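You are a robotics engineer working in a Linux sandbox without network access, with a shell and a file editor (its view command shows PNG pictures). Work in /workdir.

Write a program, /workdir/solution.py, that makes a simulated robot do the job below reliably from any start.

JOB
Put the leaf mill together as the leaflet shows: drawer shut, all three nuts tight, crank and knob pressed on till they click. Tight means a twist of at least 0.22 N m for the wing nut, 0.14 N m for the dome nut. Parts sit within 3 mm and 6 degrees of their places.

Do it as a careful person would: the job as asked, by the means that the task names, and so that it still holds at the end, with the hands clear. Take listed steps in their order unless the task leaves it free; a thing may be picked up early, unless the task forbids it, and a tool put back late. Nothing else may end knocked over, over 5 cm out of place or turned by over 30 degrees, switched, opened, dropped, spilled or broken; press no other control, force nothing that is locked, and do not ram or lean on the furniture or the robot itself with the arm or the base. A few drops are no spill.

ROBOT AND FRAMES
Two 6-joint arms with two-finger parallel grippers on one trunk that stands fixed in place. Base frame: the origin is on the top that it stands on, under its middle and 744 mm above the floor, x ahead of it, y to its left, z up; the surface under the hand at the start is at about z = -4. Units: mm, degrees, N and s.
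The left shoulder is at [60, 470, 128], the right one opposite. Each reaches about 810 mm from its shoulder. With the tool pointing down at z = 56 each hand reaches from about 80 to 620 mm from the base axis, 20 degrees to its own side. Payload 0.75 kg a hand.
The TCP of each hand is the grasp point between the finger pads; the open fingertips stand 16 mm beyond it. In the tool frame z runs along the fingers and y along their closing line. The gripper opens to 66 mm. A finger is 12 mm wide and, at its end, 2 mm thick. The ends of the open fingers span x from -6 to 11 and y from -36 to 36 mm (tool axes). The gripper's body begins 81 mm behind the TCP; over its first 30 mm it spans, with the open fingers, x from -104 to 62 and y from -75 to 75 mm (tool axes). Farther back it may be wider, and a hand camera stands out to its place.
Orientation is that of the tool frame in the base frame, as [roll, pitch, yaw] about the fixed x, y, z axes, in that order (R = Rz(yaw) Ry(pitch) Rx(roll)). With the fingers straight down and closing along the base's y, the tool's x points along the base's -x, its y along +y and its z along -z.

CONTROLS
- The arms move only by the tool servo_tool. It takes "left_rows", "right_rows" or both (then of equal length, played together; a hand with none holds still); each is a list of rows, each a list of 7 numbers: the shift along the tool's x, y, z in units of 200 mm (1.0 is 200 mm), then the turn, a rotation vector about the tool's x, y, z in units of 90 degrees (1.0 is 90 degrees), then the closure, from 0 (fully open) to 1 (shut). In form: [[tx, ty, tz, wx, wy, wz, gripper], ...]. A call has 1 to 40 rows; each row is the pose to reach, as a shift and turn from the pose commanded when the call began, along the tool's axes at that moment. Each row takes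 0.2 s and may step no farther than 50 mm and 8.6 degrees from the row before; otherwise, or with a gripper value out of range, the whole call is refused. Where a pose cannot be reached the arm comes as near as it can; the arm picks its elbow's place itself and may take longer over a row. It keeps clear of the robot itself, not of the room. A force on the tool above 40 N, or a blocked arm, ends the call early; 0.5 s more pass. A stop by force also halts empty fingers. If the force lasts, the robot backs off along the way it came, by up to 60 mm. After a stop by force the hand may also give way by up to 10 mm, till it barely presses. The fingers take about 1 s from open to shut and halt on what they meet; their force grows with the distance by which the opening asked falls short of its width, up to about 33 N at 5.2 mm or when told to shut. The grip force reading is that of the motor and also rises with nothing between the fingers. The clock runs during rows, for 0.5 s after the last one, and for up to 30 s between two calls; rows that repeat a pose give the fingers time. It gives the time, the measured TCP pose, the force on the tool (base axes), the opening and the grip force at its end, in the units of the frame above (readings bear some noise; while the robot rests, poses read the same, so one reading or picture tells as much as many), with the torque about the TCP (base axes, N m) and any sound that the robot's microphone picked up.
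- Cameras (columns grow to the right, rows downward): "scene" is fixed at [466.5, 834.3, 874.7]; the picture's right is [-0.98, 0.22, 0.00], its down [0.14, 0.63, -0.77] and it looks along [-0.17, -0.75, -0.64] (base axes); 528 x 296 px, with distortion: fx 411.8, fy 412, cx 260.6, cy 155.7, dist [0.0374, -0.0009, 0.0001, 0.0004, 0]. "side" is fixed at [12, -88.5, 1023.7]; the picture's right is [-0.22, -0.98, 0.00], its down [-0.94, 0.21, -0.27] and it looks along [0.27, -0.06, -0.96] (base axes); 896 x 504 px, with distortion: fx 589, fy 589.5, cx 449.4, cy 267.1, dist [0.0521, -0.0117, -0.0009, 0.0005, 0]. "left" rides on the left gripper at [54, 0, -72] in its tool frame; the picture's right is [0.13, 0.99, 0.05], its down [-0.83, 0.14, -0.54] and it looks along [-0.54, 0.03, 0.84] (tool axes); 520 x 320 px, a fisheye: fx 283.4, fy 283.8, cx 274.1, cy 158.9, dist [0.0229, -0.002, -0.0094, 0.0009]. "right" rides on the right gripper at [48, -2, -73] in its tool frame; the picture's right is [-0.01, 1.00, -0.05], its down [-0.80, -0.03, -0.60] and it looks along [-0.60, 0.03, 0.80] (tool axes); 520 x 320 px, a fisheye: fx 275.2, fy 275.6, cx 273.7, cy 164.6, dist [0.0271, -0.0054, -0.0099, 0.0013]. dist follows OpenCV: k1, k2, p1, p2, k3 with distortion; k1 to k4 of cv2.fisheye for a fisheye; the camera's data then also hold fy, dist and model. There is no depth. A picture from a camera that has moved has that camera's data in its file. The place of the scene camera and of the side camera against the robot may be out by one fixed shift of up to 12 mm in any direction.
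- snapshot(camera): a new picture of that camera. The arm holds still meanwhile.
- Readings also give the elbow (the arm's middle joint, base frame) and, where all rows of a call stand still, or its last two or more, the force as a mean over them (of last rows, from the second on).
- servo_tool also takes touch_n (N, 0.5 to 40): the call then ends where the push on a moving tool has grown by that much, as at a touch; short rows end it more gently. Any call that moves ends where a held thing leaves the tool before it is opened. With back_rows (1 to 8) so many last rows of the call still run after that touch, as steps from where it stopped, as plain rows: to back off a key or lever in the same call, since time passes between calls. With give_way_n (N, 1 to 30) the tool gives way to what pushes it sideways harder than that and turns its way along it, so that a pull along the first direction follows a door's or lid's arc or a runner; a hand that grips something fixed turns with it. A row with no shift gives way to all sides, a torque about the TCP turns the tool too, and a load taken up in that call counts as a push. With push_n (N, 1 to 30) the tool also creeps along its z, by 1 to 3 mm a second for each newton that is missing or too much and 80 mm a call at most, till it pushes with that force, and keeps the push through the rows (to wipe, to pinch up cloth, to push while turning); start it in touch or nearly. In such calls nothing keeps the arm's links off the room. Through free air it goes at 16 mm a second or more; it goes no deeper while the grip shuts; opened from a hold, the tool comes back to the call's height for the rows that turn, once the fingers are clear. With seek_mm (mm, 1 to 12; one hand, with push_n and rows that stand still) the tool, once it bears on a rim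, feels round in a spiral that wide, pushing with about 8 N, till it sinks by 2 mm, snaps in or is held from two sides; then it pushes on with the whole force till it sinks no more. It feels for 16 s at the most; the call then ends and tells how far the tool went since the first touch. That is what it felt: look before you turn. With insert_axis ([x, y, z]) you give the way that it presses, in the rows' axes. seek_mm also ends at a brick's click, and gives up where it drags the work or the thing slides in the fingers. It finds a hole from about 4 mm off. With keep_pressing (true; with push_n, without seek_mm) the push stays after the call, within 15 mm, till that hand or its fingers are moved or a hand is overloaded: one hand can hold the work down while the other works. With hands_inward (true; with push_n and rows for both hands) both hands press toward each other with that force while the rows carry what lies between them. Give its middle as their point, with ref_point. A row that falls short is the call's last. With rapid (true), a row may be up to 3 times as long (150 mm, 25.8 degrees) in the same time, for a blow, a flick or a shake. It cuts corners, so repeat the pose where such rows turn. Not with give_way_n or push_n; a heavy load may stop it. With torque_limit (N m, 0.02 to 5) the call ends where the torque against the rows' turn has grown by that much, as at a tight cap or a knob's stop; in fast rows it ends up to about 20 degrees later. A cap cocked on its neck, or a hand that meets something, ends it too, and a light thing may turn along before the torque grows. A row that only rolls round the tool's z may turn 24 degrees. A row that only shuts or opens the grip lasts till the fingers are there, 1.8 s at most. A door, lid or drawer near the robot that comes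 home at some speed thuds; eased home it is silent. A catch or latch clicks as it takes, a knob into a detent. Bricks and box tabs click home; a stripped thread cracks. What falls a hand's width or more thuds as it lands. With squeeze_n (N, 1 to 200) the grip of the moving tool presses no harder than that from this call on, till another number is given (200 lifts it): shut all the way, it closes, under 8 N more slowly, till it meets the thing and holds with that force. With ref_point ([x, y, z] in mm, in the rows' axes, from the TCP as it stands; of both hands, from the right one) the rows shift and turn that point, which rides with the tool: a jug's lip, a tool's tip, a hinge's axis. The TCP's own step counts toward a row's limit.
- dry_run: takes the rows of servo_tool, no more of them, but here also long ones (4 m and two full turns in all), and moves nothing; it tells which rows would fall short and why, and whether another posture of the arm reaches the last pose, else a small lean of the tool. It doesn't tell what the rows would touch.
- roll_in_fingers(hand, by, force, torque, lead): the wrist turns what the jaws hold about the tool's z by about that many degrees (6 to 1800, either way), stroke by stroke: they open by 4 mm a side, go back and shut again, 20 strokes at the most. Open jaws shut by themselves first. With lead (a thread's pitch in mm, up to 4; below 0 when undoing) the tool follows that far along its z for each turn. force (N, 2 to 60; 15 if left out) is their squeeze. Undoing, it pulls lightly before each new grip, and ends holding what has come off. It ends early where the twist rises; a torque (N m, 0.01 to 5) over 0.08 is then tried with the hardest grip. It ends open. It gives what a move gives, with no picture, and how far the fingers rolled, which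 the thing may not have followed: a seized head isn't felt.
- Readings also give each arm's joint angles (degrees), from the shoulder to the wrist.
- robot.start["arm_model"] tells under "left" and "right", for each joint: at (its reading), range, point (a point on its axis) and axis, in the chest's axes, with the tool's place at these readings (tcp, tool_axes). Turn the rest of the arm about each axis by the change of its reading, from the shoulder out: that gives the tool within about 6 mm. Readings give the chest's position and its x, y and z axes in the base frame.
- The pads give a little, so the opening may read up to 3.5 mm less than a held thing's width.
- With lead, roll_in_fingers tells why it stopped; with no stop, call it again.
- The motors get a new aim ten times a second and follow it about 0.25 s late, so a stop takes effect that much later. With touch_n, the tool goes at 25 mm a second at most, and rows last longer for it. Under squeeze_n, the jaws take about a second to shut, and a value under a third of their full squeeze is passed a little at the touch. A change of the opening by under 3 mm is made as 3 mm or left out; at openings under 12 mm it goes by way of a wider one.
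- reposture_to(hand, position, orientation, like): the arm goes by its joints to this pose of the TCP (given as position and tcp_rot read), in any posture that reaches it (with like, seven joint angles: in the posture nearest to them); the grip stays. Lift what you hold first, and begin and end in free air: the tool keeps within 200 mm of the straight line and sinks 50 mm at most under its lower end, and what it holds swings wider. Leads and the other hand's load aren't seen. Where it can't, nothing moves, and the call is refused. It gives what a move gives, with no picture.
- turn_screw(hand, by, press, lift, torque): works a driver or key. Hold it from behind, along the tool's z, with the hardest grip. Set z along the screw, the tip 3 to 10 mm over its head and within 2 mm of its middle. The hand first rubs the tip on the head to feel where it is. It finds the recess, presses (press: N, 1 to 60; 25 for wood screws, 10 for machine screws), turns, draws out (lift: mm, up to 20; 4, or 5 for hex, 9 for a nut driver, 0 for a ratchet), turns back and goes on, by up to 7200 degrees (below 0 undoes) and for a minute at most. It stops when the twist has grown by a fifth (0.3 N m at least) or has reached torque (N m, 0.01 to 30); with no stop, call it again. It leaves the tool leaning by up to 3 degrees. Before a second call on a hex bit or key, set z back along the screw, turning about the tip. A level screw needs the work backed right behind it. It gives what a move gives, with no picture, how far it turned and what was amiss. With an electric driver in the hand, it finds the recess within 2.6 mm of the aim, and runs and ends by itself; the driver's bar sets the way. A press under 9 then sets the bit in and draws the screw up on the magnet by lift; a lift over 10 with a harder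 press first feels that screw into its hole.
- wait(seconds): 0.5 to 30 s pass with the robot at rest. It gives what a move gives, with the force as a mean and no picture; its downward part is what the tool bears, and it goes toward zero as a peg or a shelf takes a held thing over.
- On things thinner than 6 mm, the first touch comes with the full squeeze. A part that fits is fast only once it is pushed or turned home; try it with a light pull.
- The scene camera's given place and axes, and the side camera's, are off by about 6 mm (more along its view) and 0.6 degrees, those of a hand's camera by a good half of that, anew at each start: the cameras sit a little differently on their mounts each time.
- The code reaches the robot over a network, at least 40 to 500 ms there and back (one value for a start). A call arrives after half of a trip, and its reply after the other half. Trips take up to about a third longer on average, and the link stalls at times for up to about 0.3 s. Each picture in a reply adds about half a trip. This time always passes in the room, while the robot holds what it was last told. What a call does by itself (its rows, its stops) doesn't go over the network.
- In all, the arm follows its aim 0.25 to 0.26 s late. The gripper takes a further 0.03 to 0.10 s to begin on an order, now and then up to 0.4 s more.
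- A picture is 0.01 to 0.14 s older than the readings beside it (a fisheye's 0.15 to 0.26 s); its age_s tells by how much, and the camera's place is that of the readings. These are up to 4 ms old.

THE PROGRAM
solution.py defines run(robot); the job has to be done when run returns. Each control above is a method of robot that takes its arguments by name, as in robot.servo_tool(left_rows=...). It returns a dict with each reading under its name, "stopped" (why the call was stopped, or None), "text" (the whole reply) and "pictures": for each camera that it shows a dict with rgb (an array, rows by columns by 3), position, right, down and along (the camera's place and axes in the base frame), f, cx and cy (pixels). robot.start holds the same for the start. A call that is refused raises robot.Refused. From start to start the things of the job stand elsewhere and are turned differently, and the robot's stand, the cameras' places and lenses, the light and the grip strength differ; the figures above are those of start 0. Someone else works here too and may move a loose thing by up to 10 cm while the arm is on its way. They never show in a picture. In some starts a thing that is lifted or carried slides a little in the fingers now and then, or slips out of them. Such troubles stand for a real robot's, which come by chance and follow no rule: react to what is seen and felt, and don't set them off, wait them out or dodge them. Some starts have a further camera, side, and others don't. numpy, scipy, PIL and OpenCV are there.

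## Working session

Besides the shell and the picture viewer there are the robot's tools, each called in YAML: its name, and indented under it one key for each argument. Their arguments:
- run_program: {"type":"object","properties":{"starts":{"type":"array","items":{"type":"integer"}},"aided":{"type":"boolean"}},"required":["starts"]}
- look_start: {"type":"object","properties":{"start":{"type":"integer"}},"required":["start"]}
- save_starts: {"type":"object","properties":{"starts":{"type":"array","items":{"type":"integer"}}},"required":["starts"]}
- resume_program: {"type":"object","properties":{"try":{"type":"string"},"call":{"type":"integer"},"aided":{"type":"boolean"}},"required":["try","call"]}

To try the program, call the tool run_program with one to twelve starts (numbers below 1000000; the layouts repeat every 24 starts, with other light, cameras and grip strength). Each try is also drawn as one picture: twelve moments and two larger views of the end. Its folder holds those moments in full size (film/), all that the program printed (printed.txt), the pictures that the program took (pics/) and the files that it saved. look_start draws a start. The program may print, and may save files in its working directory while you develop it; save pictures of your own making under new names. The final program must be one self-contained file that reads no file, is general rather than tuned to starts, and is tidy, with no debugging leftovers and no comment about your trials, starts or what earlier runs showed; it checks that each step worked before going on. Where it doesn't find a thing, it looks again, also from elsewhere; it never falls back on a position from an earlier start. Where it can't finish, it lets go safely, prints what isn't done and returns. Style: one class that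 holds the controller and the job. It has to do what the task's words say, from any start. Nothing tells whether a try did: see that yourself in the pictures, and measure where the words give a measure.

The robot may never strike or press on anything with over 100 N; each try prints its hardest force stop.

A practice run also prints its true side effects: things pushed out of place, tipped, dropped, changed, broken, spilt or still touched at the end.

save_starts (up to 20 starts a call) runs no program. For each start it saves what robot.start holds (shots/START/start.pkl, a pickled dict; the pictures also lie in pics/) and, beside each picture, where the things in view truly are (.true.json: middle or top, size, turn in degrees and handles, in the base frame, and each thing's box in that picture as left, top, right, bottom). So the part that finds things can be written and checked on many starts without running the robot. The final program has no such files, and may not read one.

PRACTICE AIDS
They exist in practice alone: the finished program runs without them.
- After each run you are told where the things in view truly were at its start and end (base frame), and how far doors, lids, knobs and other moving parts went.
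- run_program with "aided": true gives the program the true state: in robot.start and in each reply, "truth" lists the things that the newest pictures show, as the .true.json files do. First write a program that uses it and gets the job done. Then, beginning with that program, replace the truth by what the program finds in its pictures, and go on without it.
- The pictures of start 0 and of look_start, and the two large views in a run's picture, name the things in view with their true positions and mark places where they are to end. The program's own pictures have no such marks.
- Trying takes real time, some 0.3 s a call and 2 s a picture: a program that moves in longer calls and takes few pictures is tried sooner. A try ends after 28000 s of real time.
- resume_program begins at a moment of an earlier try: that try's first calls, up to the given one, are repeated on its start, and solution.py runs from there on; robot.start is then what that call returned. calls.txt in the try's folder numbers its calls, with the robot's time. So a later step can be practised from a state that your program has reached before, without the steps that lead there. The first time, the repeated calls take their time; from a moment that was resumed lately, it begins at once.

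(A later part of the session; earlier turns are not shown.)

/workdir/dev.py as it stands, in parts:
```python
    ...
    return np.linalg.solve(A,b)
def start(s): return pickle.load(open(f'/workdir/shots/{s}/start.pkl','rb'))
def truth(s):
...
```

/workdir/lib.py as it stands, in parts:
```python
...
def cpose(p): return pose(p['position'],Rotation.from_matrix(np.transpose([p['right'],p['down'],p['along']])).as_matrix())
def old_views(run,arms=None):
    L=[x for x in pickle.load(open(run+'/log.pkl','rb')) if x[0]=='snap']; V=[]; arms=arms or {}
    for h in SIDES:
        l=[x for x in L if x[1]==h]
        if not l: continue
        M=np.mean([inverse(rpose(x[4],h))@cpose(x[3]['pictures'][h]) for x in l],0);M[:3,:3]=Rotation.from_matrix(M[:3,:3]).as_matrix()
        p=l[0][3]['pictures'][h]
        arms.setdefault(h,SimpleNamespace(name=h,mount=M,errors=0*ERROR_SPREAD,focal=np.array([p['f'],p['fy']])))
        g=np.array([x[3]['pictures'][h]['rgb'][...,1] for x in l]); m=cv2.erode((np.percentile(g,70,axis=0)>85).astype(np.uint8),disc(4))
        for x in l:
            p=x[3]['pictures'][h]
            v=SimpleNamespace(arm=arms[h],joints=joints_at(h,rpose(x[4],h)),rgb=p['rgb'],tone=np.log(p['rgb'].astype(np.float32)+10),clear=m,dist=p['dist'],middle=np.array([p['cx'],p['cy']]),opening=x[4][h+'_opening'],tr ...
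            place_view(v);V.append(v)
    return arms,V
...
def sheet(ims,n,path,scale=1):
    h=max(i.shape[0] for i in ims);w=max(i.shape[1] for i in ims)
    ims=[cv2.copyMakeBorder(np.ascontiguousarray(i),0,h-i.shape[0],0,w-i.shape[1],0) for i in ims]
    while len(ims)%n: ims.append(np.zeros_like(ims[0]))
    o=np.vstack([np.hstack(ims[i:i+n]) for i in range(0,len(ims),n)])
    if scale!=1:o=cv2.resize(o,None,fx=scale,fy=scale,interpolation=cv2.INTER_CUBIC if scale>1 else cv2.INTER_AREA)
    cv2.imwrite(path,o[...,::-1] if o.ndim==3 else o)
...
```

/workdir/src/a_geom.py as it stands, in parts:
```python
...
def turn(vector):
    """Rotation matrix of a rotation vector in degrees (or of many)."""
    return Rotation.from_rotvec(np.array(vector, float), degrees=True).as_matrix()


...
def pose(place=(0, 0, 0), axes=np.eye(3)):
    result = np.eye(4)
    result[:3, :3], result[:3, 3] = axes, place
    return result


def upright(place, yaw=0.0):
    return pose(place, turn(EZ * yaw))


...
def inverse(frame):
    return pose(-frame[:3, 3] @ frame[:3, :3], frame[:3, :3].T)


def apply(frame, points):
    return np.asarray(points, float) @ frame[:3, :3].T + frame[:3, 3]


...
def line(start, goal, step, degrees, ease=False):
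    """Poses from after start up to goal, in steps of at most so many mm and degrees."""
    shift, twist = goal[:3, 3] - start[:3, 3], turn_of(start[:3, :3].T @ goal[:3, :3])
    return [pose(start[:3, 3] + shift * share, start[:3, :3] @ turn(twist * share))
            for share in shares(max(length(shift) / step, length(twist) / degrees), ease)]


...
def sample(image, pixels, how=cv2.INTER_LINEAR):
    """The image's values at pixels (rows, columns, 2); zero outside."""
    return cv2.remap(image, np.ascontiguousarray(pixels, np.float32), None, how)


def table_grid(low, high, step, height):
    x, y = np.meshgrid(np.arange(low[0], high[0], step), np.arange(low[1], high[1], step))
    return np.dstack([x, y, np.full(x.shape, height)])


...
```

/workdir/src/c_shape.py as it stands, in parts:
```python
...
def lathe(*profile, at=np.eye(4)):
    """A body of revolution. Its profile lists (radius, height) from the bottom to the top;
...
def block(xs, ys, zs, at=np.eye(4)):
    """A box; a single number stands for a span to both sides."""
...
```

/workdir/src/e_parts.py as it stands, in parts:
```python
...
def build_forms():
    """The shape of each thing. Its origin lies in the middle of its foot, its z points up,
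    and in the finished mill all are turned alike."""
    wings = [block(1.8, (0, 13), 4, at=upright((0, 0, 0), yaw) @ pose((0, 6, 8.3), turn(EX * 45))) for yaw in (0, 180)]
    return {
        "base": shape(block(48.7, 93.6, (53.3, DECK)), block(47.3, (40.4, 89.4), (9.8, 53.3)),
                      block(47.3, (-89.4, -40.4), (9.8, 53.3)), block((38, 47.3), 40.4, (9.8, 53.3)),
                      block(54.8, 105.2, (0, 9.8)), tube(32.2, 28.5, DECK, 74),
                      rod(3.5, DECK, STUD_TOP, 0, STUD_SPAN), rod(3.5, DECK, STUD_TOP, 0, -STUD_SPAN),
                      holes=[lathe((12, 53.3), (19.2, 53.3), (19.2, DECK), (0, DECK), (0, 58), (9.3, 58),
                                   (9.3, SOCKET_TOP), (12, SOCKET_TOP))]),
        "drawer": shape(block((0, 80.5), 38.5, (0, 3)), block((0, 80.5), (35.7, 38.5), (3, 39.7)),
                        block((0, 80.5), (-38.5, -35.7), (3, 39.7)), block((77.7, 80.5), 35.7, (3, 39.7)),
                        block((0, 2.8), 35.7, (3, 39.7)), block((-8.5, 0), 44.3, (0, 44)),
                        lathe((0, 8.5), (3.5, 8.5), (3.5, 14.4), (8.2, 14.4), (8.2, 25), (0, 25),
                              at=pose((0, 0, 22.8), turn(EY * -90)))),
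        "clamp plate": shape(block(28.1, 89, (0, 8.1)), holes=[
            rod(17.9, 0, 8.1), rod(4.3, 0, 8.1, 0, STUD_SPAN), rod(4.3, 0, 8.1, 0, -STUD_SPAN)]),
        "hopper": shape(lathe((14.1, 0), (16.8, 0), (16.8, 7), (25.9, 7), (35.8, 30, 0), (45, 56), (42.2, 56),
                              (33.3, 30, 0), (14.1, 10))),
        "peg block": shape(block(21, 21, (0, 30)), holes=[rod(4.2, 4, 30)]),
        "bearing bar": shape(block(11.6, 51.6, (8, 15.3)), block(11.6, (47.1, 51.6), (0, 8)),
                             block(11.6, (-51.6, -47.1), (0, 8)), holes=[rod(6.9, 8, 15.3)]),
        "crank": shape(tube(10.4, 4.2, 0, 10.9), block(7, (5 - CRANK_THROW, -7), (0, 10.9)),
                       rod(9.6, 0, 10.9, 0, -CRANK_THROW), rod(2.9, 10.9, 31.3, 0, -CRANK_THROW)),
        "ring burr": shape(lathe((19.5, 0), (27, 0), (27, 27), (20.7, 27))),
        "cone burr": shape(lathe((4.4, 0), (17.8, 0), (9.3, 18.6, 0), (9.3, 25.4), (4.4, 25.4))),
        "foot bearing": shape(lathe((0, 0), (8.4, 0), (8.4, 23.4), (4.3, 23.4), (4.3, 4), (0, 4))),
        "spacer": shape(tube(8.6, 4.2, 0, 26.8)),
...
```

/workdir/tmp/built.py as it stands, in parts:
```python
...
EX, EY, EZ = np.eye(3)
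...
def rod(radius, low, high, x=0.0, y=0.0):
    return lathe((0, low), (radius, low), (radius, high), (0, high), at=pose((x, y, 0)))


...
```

View /workdir/tmp/a.png

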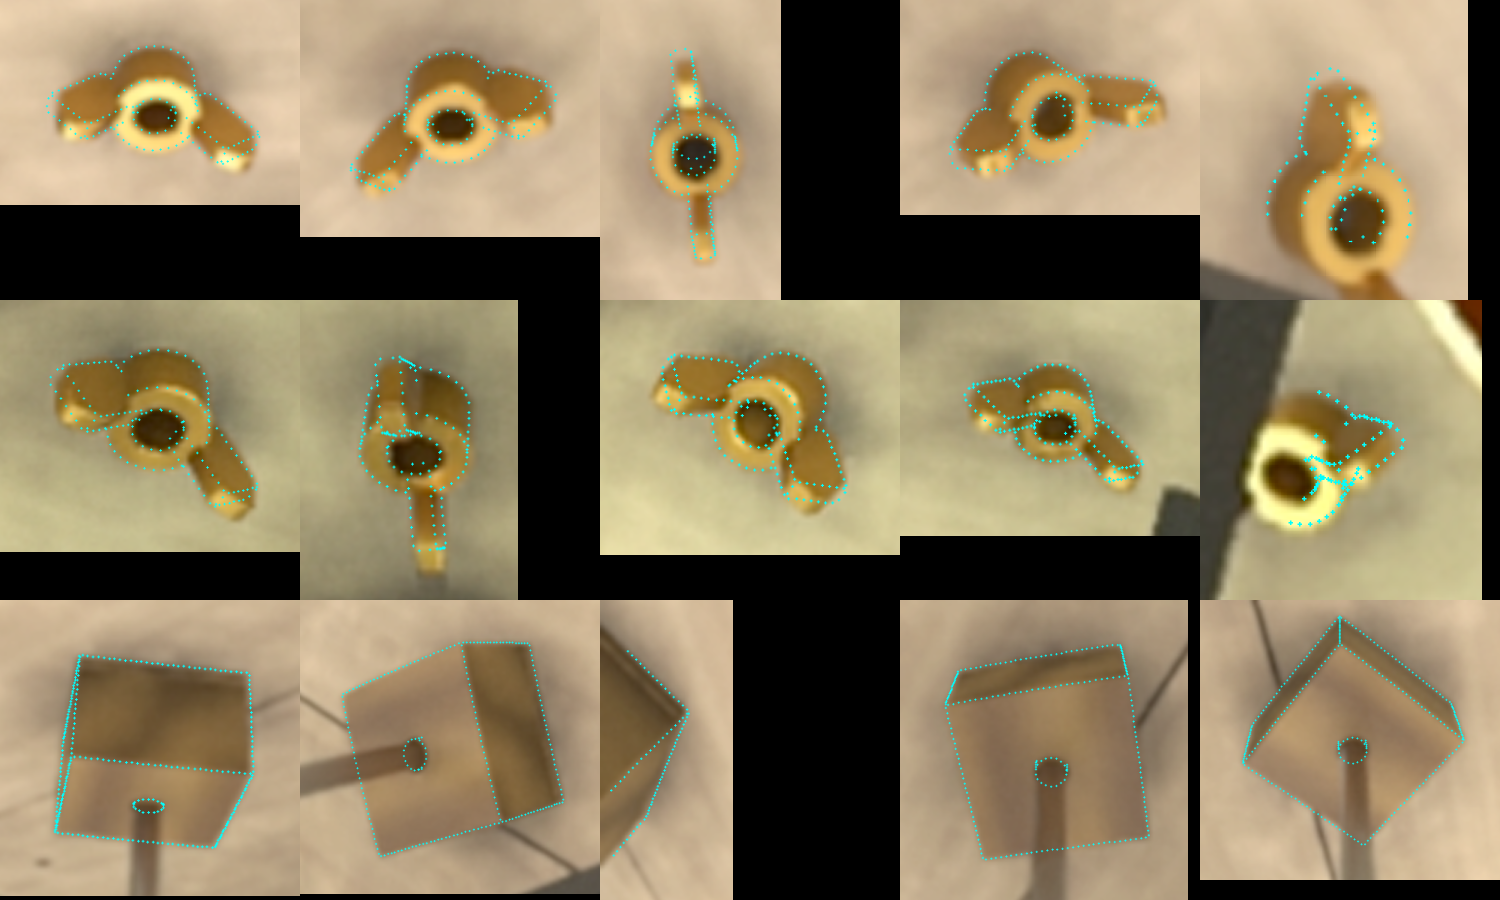

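```bash
cd /workdir && python3 - <<'E'
s=open('src/e_parts.py').read()
s=s.replace('''    wings = [block(1.8, (0, 13), 4, at=upright((0, 0, 0), yaw) @ pose((0, 6, 8.3), turn(EX * 45))) for yaw in (0, 180)]
''','''    wings = []
    for yaw in (0, 180):
        end = upright((0, 0, 0), yaw) @ pose((0, 13.6, 15.2), turn(EX * 47))
        wings += [block(1.8, (-10, 0), 4.9, at=end),
                  lathe((0, -1.8), (5, -1.8), (5, 1.8), (0, 1.8), at=end @ pose(axes=turn(EY * 90)))]
''').replace("block(21, 21, (0, 30)), holes=[rod(4.2, 4, 30)]","block(24.3, 24.3, (0, 32.5)), holes=[rod(4.3, 4, 32.5)]")
open('src/e_parts.py','w').write(s)
E
cat > /tmp/t6.py <<'E'
import sys;sys.path.insert(0,'/workdir')
from lib import *
out=[]
for s in range(24):
    S=pickle.load(open(f'shots/{s}/start.pkl','rb'));print(s,S['left_position'],S['left_tcp_rot'],S['right_position'],S['right_tcp_rot'],'side' in S['pictures'])
    p=S['pictures'].get('side')
    if p is None: continue
    G=table_grid((420,-560),(980,300),1.9,0).transpose(1,0,2)[::-1,::-1];L=apply(inverse(cpose(p)),G);n=L[...,:2]/L[...,2:];r=(n**2).sum(-1,keepdims=True)
    im=sample(p['rgb'],n*(1+p['dist'][0]*r+p['dist'][1]*r*r)*p['f']+[p['cx'],p['cy']])
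    for x in(500,550,600):cv2.line(im,(0,int((980-x)/1.9)),(999,int((980-x)/1.9)),(0,255,255))
    cv2.putText(im,str(s),(5,20),0,.7,(255,0,0),2);out.append(im)
sheet(out,4,'tmp/a.png')
E
python3 /tmp/t6.py
```

```text
0 [285.9, 33.1, 259.8] [179.2, -0.6, 179.7] [410.8, -426.4, 261.3] [-179.7, -0.9, -180.0] True
1 [300.1, 470.6, 314.4] [-179.9, -0.8, -180.0] [270.4, -228.1, 319.7] [-179.4, -0.6, -179.9] True
2 [395.7, 468.7, 250.3] [-179.9, -0.9, -180.0] [402.8, -436.7, 256.5] [-179.7, -0.7, -179.9] True
3 [396.2, 468.8, 285.0] [-179.9, -0.8, 179.7] [303.5, -344.8, 290.5] [-179.7, -0.6, 180.0] True
4 [396.4, 469.7, 280.3] [179.9, -0.9, 179.8] [267.9, -387.1, 286.4] [-179.7, -0.6, 180.0] True
5 [300.4, 469.6, 307.9] [179.9, -0.7, -180.0] [271.0, -227.5, 312.4] [-179.3, -0.5, -179.9] True
6 [285.8, 37.2, 258.9] [179.1, -0.5, 179.6] [328.5, -324.3, 261.3] [-179.5, -0.6, -180.0] True
7 [342.8, 82.2, 262.2] [179.2, -0.6, 179.7] [334.0, -251.0, 263.4] [-179.5, -0.6, -179.9] True
8 [288.1, 23.4, 253.4] [179.0, -0.5, 179.8] [320.2, -330.6, 296.2] [-179.6, -0.5, -179.9] True
9 [283.3, 53.5, 261.5] [179.1, -0.5, 179.7] [405.1, -355.1, 262.7] [-179.6, -0.7, -179.9] True
10 [396.1, 469.7, 289.5] [-179.9, -1.0, -179.8] [322.3, -409.4, 296.5] [-179.8, -0.8, -179.9] True
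11 [300.2, 470.1, 324.3] [179.9, -0.7, 179.9] [339.1, -449.0, 342.5] [179.9, -0.7, 180.0] True
12 [300.4, 469.7, 325.0] [179.9, -0.7, -180.0] [300.2, -469.9, 321.3] [-179.8, -0.7, 179.9] True
13 [396.7, 470.5, 284.5] [179.9, -0.8, 179.9] [389.4, -446.5, 290.5] [-180.0, -0.8, -179.9] True
14 [300.1, 469.9, 313.0] [179.9, -0.8, 179.9] [317.7, -444.9, 318.4] [-179.8, -0.7, -180.0] True
15 [396.4, 470.3, 263.0] [-179.8, -0.7, 179.9] [329.1, -429.7, 267.9] [-179.7, -0.7, -180.0] True
16 [337.3, 103.6, 267.7] [179.2, -0.6, 179.7] [290.9, -200.2, 303.4] [-179.3, -0.5, -179.7] True
17 [346.6, 65.6, 259.4] [179.1, -0.5, 179.7] [328.8, -258.2, 290.2] [-179.5, -0.5, -179.7] True
18 [286.2, 38.2, 279.2] [179.1, -0.4, 179.7] [339.8, -243.0, 256.3] [-179.4, -0.7, -179.9] True
19 [300.2, 469.9, 324.2] [179.9, -0.8, -179.8] [327.7, -495.8, 344.8] [179.9, -0.6, 179.9] True
20 [281.1, 64.2, 267.3] [179.1, -0.6, 179.7] [277.0, -219.8, 327.4] [-179.4, -0.4, -179.8] True
21 [300.2, 470.2, 322.3] [-179.9, -0.8, 180.0] [349.9, -390.7, 326.6] [-179.7, -0.7, -179.9] True
22 [396.3, 469.5, 299.7] [-180.0, -0.9, -180.0] [296.4, -295.5, 304.1] [-179.5, -0.5, -179.9] True
23 [300.2, 469.8, 324.9] [179.9, -0.7, 179.8] [312.3, -278.4, 335.3] [-179.5, -0.4, -179.9] True
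```

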